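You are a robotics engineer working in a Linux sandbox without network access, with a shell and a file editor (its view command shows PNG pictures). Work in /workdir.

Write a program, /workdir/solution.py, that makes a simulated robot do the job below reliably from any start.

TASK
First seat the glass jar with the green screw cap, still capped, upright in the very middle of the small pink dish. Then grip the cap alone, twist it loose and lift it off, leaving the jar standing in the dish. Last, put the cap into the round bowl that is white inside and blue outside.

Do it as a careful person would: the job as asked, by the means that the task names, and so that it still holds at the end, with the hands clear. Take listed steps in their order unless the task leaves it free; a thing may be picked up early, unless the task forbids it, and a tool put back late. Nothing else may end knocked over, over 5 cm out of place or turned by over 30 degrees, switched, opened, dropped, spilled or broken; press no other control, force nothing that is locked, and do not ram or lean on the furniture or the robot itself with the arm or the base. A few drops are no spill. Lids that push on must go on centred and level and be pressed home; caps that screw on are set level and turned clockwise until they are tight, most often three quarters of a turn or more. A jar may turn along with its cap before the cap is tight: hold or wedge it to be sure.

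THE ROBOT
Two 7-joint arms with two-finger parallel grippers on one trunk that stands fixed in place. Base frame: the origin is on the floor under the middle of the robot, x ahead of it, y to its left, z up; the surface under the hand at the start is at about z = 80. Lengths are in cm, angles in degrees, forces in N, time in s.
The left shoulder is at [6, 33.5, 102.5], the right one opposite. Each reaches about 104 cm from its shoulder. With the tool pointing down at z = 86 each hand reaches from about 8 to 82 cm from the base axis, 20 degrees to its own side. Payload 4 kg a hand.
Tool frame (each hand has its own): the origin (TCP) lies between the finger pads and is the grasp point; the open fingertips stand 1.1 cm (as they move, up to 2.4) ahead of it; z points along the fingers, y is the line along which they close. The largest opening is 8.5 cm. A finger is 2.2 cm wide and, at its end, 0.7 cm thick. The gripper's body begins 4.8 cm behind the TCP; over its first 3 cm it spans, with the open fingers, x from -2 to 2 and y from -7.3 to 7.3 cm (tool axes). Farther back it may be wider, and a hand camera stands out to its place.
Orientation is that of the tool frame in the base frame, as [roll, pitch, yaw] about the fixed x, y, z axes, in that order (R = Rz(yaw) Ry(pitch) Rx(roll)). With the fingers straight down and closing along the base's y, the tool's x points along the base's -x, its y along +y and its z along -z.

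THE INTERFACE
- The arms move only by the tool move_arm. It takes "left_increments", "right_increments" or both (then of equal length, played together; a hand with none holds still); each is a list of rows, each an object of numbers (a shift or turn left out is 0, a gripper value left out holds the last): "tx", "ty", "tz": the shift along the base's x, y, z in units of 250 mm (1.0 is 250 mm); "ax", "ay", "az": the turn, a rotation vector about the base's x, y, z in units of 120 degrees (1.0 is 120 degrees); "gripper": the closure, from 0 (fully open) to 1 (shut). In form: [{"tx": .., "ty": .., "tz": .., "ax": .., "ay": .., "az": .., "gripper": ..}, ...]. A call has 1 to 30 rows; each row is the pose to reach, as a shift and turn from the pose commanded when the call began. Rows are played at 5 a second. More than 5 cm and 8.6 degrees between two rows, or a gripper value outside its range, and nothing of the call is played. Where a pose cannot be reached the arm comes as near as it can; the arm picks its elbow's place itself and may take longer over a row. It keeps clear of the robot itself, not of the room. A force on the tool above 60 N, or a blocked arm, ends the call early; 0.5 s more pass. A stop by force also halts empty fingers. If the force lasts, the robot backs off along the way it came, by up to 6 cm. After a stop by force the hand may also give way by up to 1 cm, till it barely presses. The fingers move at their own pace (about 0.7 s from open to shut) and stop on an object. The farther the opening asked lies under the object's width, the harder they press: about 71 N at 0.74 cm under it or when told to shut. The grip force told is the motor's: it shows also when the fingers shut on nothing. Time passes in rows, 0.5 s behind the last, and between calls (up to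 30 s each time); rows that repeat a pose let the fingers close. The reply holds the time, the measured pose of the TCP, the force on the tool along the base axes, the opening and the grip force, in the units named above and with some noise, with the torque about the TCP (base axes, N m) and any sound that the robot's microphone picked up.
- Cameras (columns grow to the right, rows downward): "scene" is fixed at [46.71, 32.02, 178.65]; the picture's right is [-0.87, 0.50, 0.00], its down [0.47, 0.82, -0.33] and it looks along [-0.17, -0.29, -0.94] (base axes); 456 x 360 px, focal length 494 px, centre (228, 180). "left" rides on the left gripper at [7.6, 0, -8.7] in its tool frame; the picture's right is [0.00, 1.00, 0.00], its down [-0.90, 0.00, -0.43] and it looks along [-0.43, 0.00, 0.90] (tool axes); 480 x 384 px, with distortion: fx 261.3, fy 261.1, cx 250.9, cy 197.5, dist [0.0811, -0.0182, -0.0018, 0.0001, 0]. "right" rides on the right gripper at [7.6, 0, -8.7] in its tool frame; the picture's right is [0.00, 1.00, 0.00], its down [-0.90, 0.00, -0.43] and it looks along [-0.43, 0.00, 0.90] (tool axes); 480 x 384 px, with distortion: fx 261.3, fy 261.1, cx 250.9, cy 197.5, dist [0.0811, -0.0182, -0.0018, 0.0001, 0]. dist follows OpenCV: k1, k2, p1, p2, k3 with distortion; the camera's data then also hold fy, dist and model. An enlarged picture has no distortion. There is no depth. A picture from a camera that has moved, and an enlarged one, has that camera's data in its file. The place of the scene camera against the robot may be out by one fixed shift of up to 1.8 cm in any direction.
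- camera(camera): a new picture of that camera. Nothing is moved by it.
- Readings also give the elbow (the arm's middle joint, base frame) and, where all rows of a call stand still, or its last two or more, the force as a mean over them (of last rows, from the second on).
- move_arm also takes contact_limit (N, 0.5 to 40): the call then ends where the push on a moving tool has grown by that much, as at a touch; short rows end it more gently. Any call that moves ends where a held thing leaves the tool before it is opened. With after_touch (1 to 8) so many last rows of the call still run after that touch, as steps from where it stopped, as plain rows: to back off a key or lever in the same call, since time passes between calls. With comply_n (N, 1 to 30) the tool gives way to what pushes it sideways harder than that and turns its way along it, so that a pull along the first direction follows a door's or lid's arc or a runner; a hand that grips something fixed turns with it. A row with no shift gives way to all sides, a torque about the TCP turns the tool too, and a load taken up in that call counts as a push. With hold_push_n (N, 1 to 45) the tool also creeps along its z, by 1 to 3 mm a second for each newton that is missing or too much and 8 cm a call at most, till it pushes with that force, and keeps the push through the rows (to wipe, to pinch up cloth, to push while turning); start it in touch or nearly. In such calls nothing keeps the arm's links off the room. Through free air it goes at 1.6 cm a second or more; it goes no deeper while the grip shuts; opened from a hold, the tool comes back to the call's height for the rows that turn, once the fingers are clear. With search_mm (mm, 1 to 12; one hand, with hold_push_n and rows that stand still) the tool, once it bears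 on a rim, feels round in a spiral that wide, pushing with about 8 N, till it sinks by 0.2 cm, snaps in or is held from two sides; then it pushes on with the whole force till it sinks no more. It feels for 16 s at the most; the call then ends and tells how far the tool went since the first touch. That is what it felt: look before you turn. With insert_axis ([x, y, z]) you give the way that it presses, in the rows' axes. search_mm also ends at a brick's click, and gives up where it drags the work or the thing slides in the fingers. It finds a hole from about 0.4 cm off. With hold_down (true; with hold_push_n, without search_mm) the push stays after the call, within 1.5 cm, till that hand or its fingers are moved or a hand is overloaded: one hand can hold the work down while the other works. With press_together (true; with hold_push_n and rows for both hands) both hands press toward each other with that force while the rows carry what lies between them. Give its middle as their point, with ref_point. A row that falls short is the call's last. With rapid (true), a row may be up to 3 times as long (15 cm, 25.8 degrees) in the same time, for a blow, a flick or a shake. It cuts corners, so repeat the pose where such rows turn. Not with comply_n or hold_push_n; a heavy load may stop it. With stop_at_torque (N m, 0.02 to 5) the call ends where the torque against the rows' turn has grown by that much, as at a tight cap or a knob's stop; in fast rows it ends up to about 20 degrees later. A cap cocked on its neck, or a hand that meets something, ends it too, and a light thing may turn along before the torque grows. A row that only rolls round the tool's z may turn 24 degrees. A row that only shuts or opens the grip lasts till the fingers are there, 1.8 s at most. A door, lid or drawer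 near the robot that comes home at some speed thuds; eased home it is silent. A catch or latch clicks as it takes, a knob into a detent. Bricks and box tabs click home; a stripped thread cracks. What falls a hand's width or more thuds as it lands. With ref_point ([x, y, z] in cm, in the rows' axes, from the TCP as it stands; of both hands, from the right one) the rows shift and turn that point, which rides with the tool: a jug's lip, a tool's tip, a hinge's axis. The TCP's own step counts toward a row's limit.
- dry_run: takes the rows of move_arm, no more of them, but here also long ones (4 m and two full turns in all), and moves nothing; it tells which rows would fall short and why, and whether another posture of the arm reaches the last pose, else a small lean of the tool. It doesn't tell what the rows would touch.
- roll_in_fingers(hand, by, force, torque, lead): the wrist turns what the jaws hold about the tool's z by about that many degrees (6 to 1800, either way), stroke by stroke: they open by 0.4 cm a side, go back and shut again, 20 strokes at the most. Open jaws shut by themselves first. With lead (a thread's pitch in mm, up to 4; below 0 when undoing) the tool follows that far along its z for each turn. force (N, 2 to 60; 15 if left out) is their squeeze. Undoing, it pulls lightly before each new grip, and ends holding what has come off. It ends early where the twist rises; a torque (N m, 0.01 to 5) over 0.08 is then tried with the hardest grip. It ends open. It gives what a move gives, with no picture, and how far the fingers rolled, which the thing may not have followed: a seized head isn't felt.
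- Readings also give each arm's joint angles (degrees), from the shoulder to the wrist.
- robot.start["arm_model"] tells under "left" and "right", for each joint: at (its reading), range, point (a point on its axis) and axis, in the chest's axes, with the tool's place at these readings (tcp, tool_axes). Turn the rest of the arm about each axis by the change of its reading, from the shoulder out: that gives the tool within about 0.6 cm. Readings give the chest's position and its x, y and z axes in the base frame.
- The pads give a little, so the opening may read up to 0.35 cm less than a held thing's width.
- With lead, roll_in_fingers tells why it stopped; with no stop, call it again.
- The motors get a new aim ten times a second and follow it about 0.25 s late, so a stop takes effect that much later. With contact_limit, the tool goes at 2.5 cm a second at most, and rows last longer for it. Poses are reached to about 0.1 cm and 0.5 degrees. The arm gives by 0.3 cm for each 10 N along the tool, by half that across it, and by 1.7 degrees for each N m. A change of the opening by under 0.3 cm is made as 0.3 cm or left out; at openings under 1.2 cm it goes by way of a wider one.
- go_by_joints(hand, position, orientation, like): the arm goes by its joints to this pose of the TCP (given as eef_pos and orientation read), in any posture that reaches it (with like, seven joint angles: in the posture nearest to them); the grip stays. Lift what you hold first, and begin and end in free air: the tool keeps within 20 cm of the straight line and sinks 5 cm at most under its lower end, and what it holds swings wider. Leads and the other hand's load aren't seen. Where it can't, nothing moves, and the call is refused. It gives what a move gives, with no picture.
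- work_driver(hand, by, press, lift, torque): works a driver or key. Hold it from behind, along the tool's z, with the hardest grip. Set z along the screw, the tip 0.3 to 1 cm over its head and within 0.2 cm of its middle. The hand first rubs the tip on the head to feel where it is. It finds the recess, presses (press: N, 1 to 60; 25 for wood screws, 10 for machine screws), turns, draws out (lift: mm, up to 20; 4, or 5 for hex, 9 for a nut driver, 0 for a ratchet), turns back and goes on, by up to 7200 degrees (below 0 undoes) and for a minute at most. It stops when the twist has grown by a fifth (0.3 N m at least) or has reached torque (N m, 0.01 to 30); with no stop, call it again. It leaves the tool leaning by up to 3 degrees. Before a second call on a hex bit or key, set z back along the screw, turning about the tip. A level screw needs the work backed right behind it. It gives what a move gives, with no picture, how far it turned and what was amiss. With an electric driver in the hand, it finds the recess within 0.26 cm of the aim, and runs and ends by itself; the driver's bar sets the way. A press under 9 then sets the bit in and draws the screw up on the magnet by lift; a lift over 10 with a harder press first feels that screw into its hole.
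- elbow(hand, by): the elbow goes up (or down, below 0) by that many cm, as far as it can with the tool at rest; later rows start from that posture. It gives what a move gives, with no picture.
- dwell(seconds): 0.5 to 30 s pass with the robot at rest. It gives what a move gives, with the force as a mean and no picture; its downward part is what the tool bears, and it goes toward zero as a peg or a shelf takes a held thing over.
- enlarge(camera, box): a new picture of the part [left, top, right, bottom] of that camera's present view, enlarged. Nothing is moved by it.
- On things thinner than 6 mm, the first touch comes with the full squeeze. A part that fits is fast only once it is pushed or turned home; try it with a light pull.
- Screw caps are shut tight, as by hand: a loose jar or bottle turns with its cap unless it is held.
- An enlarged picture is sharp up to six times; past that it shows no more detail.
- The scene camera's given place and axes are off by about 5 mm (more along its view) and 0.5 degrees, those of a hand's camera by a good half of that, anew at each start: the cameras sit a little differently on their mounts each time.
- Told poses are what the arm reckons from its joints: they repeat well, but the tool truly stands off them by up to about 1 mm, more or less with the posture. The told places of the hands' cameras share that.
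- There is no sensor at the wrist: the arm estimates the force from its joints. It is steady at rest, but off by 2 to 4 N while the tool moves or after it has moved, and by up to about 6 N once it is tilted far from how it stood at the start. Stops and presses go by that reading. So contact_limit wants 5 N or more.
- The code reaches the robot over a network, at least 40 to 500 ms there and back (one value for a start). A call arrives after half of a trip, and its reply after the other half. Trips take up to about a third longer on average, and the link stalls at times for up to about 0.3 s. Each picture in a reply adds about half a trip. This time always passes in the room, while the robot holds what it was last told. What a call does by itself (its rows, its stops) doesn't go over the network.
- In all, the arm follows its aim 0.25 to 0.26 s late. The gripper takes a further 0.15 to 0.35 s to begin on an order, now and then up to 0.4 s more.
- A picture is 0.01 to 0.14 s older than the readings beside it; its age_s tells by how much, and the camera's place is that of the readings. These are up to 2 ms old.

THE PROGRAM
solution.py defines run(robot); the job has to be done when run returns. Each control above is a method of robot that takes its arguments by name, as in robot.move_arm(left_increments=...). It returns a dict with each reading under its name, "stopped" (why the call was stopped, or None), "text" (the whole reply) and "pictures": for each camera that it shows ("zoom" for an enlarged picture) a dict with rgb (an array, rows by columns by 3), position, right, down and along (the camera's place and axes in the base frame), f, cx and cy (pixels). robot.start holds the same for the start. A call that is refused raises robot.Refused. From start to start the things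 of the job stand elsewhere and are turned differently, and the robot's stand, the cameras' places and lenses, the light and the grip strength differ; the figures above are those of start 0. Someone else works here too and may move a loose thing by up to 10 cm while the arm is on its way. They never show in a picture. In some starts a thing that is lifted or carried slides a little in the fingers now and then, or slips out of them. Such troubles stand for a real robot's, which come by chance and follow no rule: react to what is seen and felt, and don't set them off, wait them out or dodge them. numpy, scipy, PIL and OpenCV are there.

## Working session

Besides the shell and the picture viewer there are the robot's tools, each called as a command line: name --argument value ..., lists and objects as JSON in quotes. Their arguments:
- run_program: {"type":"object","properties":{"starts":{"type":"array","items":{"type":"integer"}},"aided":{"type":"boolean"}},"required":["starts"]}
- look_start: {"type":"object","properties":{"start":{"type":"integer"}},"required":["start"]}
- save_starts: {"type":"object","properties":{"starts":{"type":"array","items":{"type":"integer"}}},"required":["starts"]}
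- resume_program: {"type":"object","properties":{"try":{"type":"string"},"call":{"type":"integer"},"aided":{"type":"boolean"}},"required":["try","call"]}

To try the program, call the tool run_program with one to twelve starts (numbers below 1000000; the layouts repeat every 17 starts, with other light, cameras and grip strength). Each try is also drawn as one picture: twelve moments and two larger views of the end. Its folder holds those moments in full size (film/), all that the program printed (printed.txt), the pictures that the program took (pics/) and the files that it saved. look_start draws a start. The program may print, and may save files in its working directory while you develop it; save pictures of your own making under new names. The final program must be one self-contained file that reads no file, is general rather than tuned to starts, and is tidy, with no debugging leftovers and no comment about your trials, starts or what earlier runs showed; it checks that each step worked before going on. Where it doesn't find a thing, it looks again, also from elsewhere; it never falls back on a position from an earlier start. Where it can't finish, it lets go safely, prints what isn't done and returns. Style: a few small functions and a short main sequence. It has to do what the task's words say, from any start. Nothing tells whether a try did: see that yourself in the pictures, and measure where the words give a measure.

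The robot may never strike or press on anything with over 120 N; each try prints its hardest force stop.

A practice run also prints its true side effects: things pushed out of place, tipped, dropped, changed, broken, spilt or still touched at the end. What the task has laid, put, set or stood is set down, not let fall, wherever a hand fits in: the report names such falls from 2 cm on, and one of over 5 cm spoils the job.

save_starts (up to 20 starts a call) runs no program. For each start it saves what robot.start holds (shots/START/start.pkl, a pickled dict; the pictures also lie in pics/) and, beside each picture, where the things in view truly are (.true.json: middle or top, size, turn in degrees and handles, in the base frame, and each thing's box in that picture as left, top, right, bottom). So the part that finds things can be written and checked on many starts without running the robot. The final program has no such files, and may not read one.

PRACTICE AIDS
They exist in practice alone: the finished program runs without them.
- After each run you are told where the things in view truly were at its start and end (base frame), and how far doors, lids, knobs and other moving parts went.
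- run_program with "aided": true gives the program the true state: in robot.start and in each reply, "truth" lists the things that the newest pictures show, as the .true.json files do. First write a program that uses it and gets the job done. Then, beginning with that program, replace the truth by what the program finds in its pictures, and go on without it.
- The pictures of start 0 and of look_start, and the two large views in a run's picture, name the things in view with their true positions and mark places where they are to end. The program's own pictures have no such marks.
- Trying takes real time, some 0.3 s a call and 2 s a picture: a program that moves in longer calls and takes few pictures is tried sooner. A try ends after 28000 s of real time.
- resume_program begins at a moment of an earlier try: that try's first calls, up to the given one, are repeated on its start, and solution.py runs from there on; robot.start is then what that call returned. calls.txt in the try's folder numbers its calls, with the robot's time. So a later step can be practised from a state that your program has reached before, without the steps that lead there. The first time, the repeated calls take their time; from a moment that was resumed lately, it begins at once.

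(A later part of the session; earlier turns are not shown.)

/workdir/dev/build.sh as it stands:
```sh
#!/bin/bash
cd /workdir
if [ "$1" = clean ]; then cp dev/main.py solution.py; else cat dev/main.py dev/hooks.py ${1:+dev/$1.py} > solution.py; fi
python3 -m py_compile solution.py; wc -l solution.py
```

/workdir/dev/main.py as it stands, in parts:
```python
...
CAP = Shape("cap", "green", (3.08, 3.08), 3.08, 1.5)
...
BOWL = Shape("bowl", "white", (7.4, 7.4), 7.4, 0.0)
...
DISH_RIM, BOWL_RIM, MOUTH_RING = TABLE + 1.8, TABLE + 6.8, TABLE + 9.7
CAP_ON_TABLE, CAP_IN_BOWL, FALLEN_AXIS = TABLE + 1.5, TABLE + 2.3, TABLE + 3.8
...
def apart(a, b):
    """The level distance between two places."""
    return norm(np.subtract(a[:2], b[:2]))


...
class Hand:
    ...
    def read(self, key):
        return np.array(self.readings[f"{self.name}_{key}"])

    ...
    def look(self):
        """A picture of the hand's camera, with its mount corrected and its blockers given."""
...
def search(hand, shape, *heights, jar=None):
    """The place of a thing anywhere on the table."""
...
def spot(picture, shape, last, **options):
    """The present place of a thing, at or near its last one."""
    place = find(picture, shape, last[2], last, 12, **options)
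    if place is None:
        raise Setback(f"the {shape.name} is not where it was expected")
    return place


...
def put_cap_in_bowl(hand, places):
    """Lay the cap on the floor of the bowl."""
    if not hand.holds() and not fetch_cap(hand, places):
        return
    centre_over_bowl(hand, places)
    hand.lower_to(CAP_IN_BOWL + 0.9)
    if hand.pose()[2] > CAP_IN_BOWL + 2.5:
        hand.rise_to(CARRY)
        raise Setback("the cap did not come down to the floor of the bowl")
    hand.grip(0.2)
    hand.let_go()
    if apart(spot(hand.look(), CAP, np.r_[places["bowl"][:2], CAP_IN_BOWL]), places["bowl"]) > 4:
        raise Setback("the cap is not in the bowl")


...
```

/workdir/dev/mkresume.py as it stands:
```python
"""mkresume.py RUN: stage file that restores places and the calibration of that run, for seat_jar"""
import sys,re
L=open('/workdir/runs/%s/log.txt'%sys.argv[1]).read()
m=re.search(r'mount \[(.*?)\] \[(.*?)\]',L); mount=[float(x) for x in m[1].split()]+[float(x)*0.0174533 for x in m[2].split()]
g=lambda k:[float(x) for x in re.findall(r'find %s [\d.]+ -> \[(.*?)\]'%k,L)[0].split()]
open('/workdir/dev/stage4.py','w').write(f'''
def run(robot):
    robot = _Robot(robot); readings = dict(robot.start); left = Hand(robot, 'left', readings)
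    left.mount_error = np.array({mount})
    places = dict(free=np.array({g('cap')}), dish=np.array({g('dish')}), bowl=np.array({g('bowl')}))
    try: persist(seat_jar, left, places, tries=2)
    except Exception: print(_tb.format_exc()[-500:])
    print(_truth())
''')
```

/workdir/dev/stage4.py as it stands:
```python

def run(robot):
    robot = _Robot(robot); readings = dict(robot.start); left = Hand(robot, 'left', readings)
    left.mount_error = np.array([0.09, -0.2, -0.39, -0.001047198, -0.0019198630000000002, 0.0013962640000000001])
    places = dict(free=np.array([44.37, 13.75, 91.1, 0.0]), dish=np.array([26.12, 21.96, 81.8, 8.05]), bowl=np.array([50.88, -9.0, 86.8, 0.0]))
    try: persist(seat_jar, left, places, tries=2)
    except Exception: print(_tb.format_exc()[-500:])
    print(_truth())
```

resume_program --try "025_start2" --call 98 --aided true

```text
start 2: the program ran to its end; ended at 362 s after 104 calls; force stops 0; side effects: none; picture: runs/033_start2/film.png
truly, at the start (base frame, cm): mint jar middle [39.6, 5.2, 85.4], turned 11.0 degrees; jewellery dish top [44.1, 21.9, 80.3], turned -17.0 degrees; lid middle [39.6, 5.2, 90.4], turned 11.0 degrees; cereal bowl top [60.6, -12.2, 80.8], turned 107.0 degrees; jewellery dish middle [44.1, 21.9, 80.9], turned -17.0 degrees; calculator minus key middle [42.3, 32.9, 82.4], slid to -0.0 (shut 0.0, open 0.2); calculator plus key middle [39.1, 32.9, 82.4], slid to -0.0 (shut 0.0, open 0.2); arcade game left button middle [43.5, -32.0, 88.2], slid to -0.0 (shut 0.0, open 0.3); calculator times key middle [45.5, 32.9, 82.4], slid to -0.0 (shut 0.0, open 0.2); calculator divide key middle [48.7, 32.9, 82.4], slid to -0.0 (shut 0.0, open 0.2); calculator three key middle [42.3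, 36.3, 82.4], slid to -0.0 (shut 0.0, open 0.2); calculator equals key middle [39.1, 36.3, 82.4], slid to -0.0 (shut 0.0, open 0.2); cereal bowl middle [60.6, -12.2, 83.4], turned 107.0 degrees; calculator six key middle [45.5, 36.3, 82.4], slid to -0.0 (shut 0.0, open 0.2); calculator nine key middle [48.7, 36.3, 82.4], slid to -0.0 (shut 0.0, open 0.2); calculator two key middle [42.3, 39.7, 82.4], slid to -0.0 (shut 0.0, open 0.2)
truly, at the end (base frame, cm): mint jar middle [44.0, 21.6, 85.8], turned 11.0 degrees; lid middle [60.8, -12.3, 81.5], turned 153.0 degrees; cereal bowl top [60.6, -12.2, 80.8], turned 107.0 degrees; jewellery dish middle [43.8, 21.6, 80.9], turned -17.0 degrees; calculator times key middle [45.5, 32.9, 82.4], slid to -0.0 (shut 0.0, open 0.2); calculator minus key middle [42.3, 32.9, 82.4], slid to -0.0 (shut 0.0, open 0.2); calculator divide key middle [48.7, 32.9, 82.4], slid to -0.0 (shut 0.0, open 0.2); calculator plus key middle [39.1, 32.9, 82.4], slid to -0.0 (shut 0.0, open 0.2); calculator six key middle [45.5, 36.3, 82.4], slid to -0.0 (shut 0.0, open 0.2); calculator three key middle [42.3, 36.3, 82.4], slid to -0.0 (shut 0.0, open 0.2); calculator nine key middle [48.7, 36.3, 82.4], slid to -0.0 (shut 0.0, open 0.2); calculator equals key middle [39.1, 36.3, 82.4], slid to -0.0 (shut 0.0, open 0.2); calculator middle [47.0, 38.0, 81.1], turned -90.0 degrees; calculator five key middle [45.5, 39.7, 82.4], slid to -0.0 (shut 0.0, open 0.2); calculator two key middle [42.3, 39.7, 82.4], slid to -0.0 (shut 0.0, open 0.2); calculator eight key middle [48.7, 39.7, 82.4], slid to -0.0 (shut 0.0, open 0.2)
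truly, parts that move: calculator minus key slides from 0 (shut) to 2 (open) mm: -0 at the start, -0 to -0 on the way, -0 at the end; calculator plus key slides from 0 (shut) to 2 (open) mm: -0 at the start, -0 to -0 on the way, -0 at the end; arcade game left button slides from 0 (shut) to 3 (open) mm: -0 at the start, -0 to -0 on the way, -0 at the end; calculator times key slides from 0 (shut) to 2 (open) mm: -0 at the start, -0 to -0 on the way, -0 at the end; calculator divide key slides from 0 (shut) to 2 (open) mm: -0 at the start, -0 to -0 on the way, -0 at the end; calculator three key slides from 0 (shut) to 2 (open) mm: -0 at the start, -0 to -0 on the way, -0 at the end; calculator equals key slides from 0 (shut) to 2 (open) mm: -0 at the start, -0 to -0 on the way, -0 at the end; calculator six key slides from 0 (shut) to 2 (open) mm: -0 at the start, -0 to -0 on the way, -0 at the end
DROP at 0 jar [44.3, 21.8, 85.8] y13.0 t0 | lid [44.3, 21.8, 91.1] y-135.0 t0 | dish [44.1, 21.9, 80.9] y-17.0 t0
fetched True [  44.43   21.78   95.69 -177.1    89.9 ]
DROP at 12 jar [44.0, 21.6, 85.8] y11.0 t0 | lid [42.4, 10.1, 80.7] y-112.0 t180 | dish [43.8, 21.6, 80.9] y-17.0 t0 | bowl [60.6, -12.2, 83.4] y107.0 t0
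fetched True [  42.39   10.14   95.58 -140.2    90.1 ]
DROP at 7 jar [44.0, 21.6, 85.8] y11.0 t0 | lid [46.9, 14.5, 81.8] y-68.0 t158 | dish [43.8, 21.6, 80.9] y-17.0 t0
fetched True [ 47.15  15.37  95.75 -99.9   90.1 ]
DROP at 28.7 jar [44.0, 21.6, 85.8] y11.0 t0 | lid [52.2, -3.6, 80.7] y155.0 t180 | bowl [60.6, -12.2, 83.4] y107.0 t0 | dish [43.8, 21.6, 80.9] y-17.0 t0
fetched True [  52.21   -3.6    95.66 -198.82   99.6 ]
```

```bash
cd /workdir; dev/build.sh clean; python3 dev/sum.py 033
```

```text
784 solution.py
033_start2 calls 103 t 361.7 low [] | none: cap@SEARCH bowl@SEARCH bowl@SEARCH bowl@SEARCH
      #27 GRIP_CAP  ['heard: thud']
      #50 GRIP_CAP  ['heard: thud']
      #74 GRIP_CAP  ['heard: thud']
      #98 touch SEARCH z83.9
```

```bash
cd /workdir; python3 - <<'E'
p='dev/main.py'; s=open(p).read()
def rep(a,b):
    global s
    assert s.count(a)==1,(s.count(a),a); s=s.replace(a,b)
rep('''    if apart(spot(hand.look(), CAP, np.r_[places["bowl"][:2], CAP_IN_BOWL]), places["bowl"]) > 4:
''','''    cap = spot(hand.look(), CAP, np.r_[places["bowl"][:2], CAP_IN_BOWL])
    if apart(cap, search(hand, BOWL, BOWL_RIM, jar=places["jar"])) > 4:
''')
open(p,'w').write(s)
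E
for r in 023_start13 022_start7 023_start2 022_start12; do echo $r; grep -n "dwell" runs/$r/calls.txt | head -3 | tr '\n' ' '; grep -A1 " dwel" runs/$r/log.txt | grep TRUE | cut -c1-200 | head -3; done; python3 dev/mkresume.py 023_start13; dev/build.sh stage4
```

```text
023_start13
43:43 87.3 s dwell   #44 cam scene TRUE jar [55.5, 9.3, 86.2] y137.0 t11 | lid [55.1, 10.1, 91.1] y137.0 t11 | dish [56.2, 8.9, 80.9] y-161.0 t0 | bowl [48.7, -6.8, 83.4] y-99.0 t0
022_start7
45:45 93.8 s dwell 023_start2
43:43 78.2 s dwell   #44 cam scene TRUE jar [47.0, 24.1, 84.9] y-5.0 t79 | lid [48.3, 28.8, 85.8] y-5.0 t79 | dish [44.7, 23.4, 80.9] y-16.0 t0
022_start12
43:43 84.0 s dwell 845 solution.py
```

resume_program --try "023_start13" --call 43 --aided true

```text
start 13: the program ran to its end; ended at 156 s after 44 calls; force stops 0; side effects: none; picture: runs/034_start13/film.png
truly, at the start (base frame, cm): mint jar middle [30.8, -6.6, 85.4], turned 113.0 degrees; jewellery dish top [56.1, 9.8, 80.3], turned -160.0 degrees; lid middle [30.8, -6.6, 90.4], turned 113.0 degrees; cereal bowl top [48.7, -6.8, 80.8], turned -99.0 degrees; arcade game middle [47.5, -42.0, 101.3], turned -90.0 degrees; arcade game left button middle [38.5, -32.0, 88.2], slid to -0.0 (shut 0.0, open 0.3); arcade game right button middle [38.5, -36.5, 88.2], slid to -0.0 (shut 0.0, open 0.3); jewellery dish middle [56.1, 9.8, 80.9], turned -160.0 degrees; arcade game start button middle [38.5, -44.0, 88.2], slid to -0.0 (shut 0.0, open 0.3); cereal bowl middle [48.7, -6.8, 83.4], turned -99.0 degrees; calculator divide key middle [43.7, 32.9, 82.4], slid to -0.0 (shut 0.0, open 0.2); calculator times key middle [40.5, 32.9, 82.4], slid to -0.0 (shut 0.0, open 0.2); calculator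 minus key middle [37.3, 32.9, 82.4], slid to -0.0 (shut 0.0, open 0.2); calculator plus key middle [34.1, 32.9, 82.4], slid to -0.0 (shut 0.0, open 0.2); calculator nine key middle [43.7, 36.3, 82.4], slid to -0.0 (shut 0.0, open 0.2); calculator six key middle [40.5, 36.3, 82.4], slid to -0.0 (shut 0.0, open 0.2)
truly, at the end (base frame, cm): mint jar middle [56.0, 9.4, 85.8], turned 136.0 degrees; lid middle [56.0, 9.4, 90.8], turned 136.0 degrees; cereal bowl top [48.7, -6.8, 80.8], turned -99.0 degrees; jewellery dish middle [56.0, 9.4, 80.9], turned -161.0 degrees; cereal bowl middle [48.7, -6.8, 83.4], turned -99.0 degrees; calculator divide key middle [43.7, 32.9, 82.4], slid to -0.0 (shut 0.0, open 0.2); arcade game right button middle [38.5, -36.5, 88.2], slid to -0.0 (shut 0.0, open 0.3); arcade game left button middle [38.5, -32.0, 88.2], slid to -0.0 (shut 0.0, open 0.3); arcade game start button middle [38.5, -44.0, 88.2], slid to -0.0 (shut 0.0, open 0.3); calculator times key middle [40.5, 32.9, 82.4], slid to -0.0 (shut 0.0, open 0.2); arcade game middle [47.5, -42.0, 101.3], turned -90.0 degrees; calculator nine key middle [43.7, 36.3, 82.4], slid to -0.0 (shut 0.0, open 0.2); calculator minus key middle [37.3, 32.9, 82.4], slid to -0.0 (shut 0.0, open 0.2); arcade game fire button middle [38.5, -51.5, 88.2], slid to -0.0 (shut 0.0, open 0.3); calculator six key middle [40.5, 36.3, 82.4], slid to -0.0 (shut 0.0, open 0.2); calculator plus key middle [34.1, 32.9, 82.4], slid to -0.0 (shut 0.0, open 0.2)
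truly, parts that move: arcade game left button slides from 0 (shut) to 3 (open) mm: -0 at the start, -0 to -0 on the way, -0 at the end; arcade game right button slides from 0 (shut) to 3 (open) mm: -0 at the start, -0 to -0 on the way, -0 at the end; arcade game start button slides from 0 (shut) to 3 (open) mm: -0 at the start, -0 to -0 on the way, -0 at the end; calculator divide key slides from 0 (shut) to 2 (open) mm: -0 at the start, -0 to -0 on the way, -0 at the end; calculator times key slides from 0 (shut) to 2 (open) mm: -0 at the start, -0 to -0 on the way, -0 at the end; calculator minus key slides from 0 (shut) to 2 (open) mm: -0 at the start, -0 to -0 on the way, -0 at the end; calculator plus key slides from 0 (shut) to 2 (open) mm: -0 at the start, -0 to -0 on the way, -0 at the end; calculator nine key slides from 0 (shut) to 2 (open) mm: -0 at the start, -0 to -0 on the way, -0 at the end
jar [56.0, 9.4, 85.8] y136.0 t0 | lid [56.0, 9.4, 90.8] y136.0 t0 | dish [56.0, 9.4, 80.9] y-161.0 t0 | bowl [48.7, -6.8, 83.4] y-99.0 t0
```

```bash
cd /workdir; python3 dev/sum.py 034; python3 dev/mkresume.py 023_start2; dev/build.sh stage4
```

```text
034_start13 calls 43 t 155.0 low [91.82] | none: 
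      #17 touch CARRY z91.2
845 solution.py
```

resume_program --try "023_start2" --call 43 --aided true

```text
start 2: the program ran to its end; ended at 193 s after 62 calls; force stops 0; side effects: none; picture: runs/035_start2/film.png
truly, at the start (base frame, cm): mint jar middle [39.6, 5.2, 85.4], turned 11.0 degrees; jewellery dish top [44.1, 21.9, 80.3], turned -17.0 degrees; lid middle [39.6, 5.2, 90.4], turned 11.0 degrees; cereal bowl top [60.6, -12.2, 80.8], turned 107.0 degrees; jewellery dish middle [44.1, 21.9, 80.9], turned -17.0 degrees; calculator minus key middle [42.3, 32.9, 82.4], slid to -0.0 (shut 0.0, open 0.2); calculator plus key middle [39.1, 32.9, 82.4], slid to -0.0 (shut 0.0, open 0.2); arcade game left button middle [43.5, -32.0, 88.2], slid to -0.0 (shut 0.0, open 0.3); calculator times key middle [45.5, 32.9, 82.4], slid to -0.0 (shut 0.0, open 0.2); calculator divide key middle [48.7, 32.9, 82.4], slid to -0.0 (shut 0.0, open 0.2); calculator three key middle [42.3, 36.3, 82.4], slid to -0.0 (shut 0.0, open 0.2); calculator equals key middle [39.1, 36.3, 82.4], slid to -0.0 (shut 0.0, open 0.2); cereal bowl middle [60.6, -12.2, 83.4], turned 107.0 degrees; calculator six key middle [45.5, 36.3, 82.4], slid to -0.0 (shut 0.0, open 0.2); calculator nine key middle [48.7, 36.3, 82.4], slid to -0.0 (shut 0.0, open 0.2); calculator two key middle [42.3, 39.7, 82.4], slid to -0.0 (shut 0.0, open 0.2)
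truly, at the end (base frame, cm): mint jar middle [44.9, 23.4, 85.8], turned -139.0 degrees; lid middle [44.9, 23.4, 90.8], turned -139.0 degrees; cereal bowl top [60.6, -12.2, 80.8], turned 107.0 degrees; jewellery dish middle [44.7, 23.4, 80.9], turned -16.0 degrees; calculator times key middle [45.5, 32.9, 82.4], slid to -0.0 (shut 0.0, open 0.2); calculator minus key middle [42.3, 32.9, 82.4], slid to -0.0 (shut 0.0, open 0.2); calculator divide key middle [48.7, 32.9, 82.4], slid to -0.0 (shut 0.0, open 0.2); calculator plus key middle [39.1, 32.9, 82.4], slid to -0.0 (shut 0.0, open 0.2); calculator six key middle [45.5, 36.3, 82.4], slid to -0.0 (shut 0.0, open 0.2); calculator three key middle [42.3, 36.3, 82.4], slid to -0.0 (shut 0.0, open 0.2); calculator nine key middle [48.7, 36.3, 82.4], slid to -0.0 (shut 0.0, open 0.2); calculator equals key middle [39.1, 36.3, 82.4], slid to -0.0 (shut 0.0, open 0.2); calculator middle [47.0, 38.0, 81.1], turned -90.0 degrees; calculator five key middle [45.5, 39.7, 82.4], slid to -0.0 (shut 0.0, open 0.2); calculator two key middle [42.3, 39.7, 82.4], slid to -0.0 (shut 0.0, open 0.2); calculator eight key middle [48.7, 39.7, 82.4], slid to -0.0 (shut 0.0, open 0.2)
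truly, parts that move: calculator minus key slides from 0 (shut) to 2 (open) mm: -0 at the start, -0 to -0 on the way, -0 at the end; calculator plus key slides from 0 (shut) to 2 (open) mm: -0 at the start, -0 to -0 on the way, -0 at the end; arcade game left button slides from 0 (shut) to 3 (open) mm: -0 at the start, -0 to -0 on the way, -0 at the end; calculator times key slides from 0 (shut) to 2 (open) mm: -0 at the start, -0 to -0 on the way, -0 at the end; calculator divide key slides from 0 (shut) to 2 (open) mm: -0 at the start, -0 to -0 on the way, -0 at the end; calculator three key slides from 0 (shut) to 2 (open) mm: -0 at the start, -0 to -0 on the way, -0 at the end; calculator equals key slides from 0 (shut) to 2 (open) mm: -0 at the start, -0 to -0 on the way, -0 at the end; calculator six key slides from 0 (shut) to 2 (open) mm: -0 at the start, -0 to -0 on the way, -0 at the end
jar [44.9, 23.4, 85.8] y-139.0 t0 | lid [44.9, 23.4, 90.8] y-139.0 t0 | dish [44.7, 23.4, 80.9] y-16.0 t0
```

```bash
cd /workdir; python3 dev/sum.py 035; dev/build.sh clean
```

```text
035_start2 calls 61 t 193.2 low [91.83] | none: cap@SEARCH cap@SEARCH cap@SEARCH cap@SEARCH cap@SEARCH cap@SEARCH cap@SEARCH cap@SEARCH dish@SEARCH
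      #16 !! search the cap is not to be seen
      #32 touch STAND_UP z90.7
785 solution.py
```

```bash
cd /workdir; dev/build.sh clean; cmp solution.py dev/main.py && echo same; grep -n -i -E "global|truth|open\(|debug|TODO|print" solution.py; awk 'length>110' solution.py | wc -l; diff dev/solution_026.py solution.py; python3 - <<'E'
import ast,re
s=open('/workdir/solution.py').read(); t=ast.parse(s)
names=[n.name for n in ast.walk(t) if isinstance(n,ast.FunctionDef)]+[x.id for n in t.body if isinstance(n,ast.Assign) for x in ast.walk(n.targets[0]) if isinstance(x,ast.Name)]
print('unused:',[n for n in names if len(re.findall(r'\b%s\b'%n,s))<2])
E
```

```text
785 solution.py
same
748:            print("Trying again:", setback)
764:    print(f"Giving up: {reason}. Not done: {'; '.join(steps[steps_done:])}.")
783:        print("Done: the open jar stands in the dish and its cap lies in the bowl.")
0
524,533c524,533
< def lower_into_dish(hand, seat, dish):
<     """Lower the jar to the dish's floor; the dish is barely wider, so feel across for the way in."""
<     for aside in (0, 0.12, -0.12, 0, 0.24, -0.24, 0.36, -0.36):
<         hand.move(seat + np.r_[aside * unit(dish[3] + 90), 2, 0, 0], step=1)
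<         hand.lower_to(seat[2] - 1)
<         if not hand.holds():
<             raise Setback("the jar slipped out of the fingers")
<         if hand.pose()[2] < seat[2] + 0.55:
<             return
<     raise Setback("the jar does not go down into the dish")
---
> def lower_into_dish(hand, seat):
>     """Lower the jar to the dish's floor; the dish is barely wider, so on its rim feel for the way in."""
>     hand.move(seat + [0, 0, 2, 0, 0], step=1)
>     hand.lower_to(seat[2] - 1)
>     if hand.holds() and hand.pose()[2] > seat[2] + 0.55:
>         hand.nudge(0, 0, 3, hold_push_n=8, search_mm=5)
>     if not hand.holds():
>         raise Setback("the jar slipped out of the fingers")
>     if hand.pose()[2] > seat[2] + 0.55:
>         raise Setback("the jar does not go down into the dish")
566c566
<     lower_into_dish(hand, centre_over_dish(hand, places), places["dish"])
---
>     lower_into_dish(hand, centre_over_dish(hand, places))
685,686c685,687
<     outline = np.array([(0, -7), (0, -4), (0, 4), (0, 7), (6, 0), (10, 0)])   # fingers and camera
<     heights = LOWEST + np.array([2, 0, 0, 2, 7, 7])
---
>     fingers, camera = [(0, -5), (0, 5)], [(6, 0), (10, 0)]
>     outline = np.array(fingers + [(x, y) for x in (-2, 2) for y in (-7.5, 0, 7.5)] + camera)
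>     heights = LOWEST + np.repeat([0, 2, 7], [2, 6, 2])
692c693
<         return min(4, *gaps) - abs(turn + 20) / 40
---
>         return min(3, *gaps) - abs(turn + 20) / 100
706c707
<     hand.rise_to(CARRY + 1)
---
>     hand.rise_to(CARRY + 1, step=0.5)
732c733,734
<     if apart(spot(hand.look(), CAP, np.r_[places["bowl"][:2], CAP_IN_BOWL]), places["bowl"]) > 4:
---
>     cap = spot(hand.look(), CAP, np.r_[places["bowl"][:2], CAP_IN_BOWL])
>     if apart(cap, search(hand, BOWL, BOWL_RIM, jar=places["jar"])) > 4:
unused: ['run', '__init__']
```

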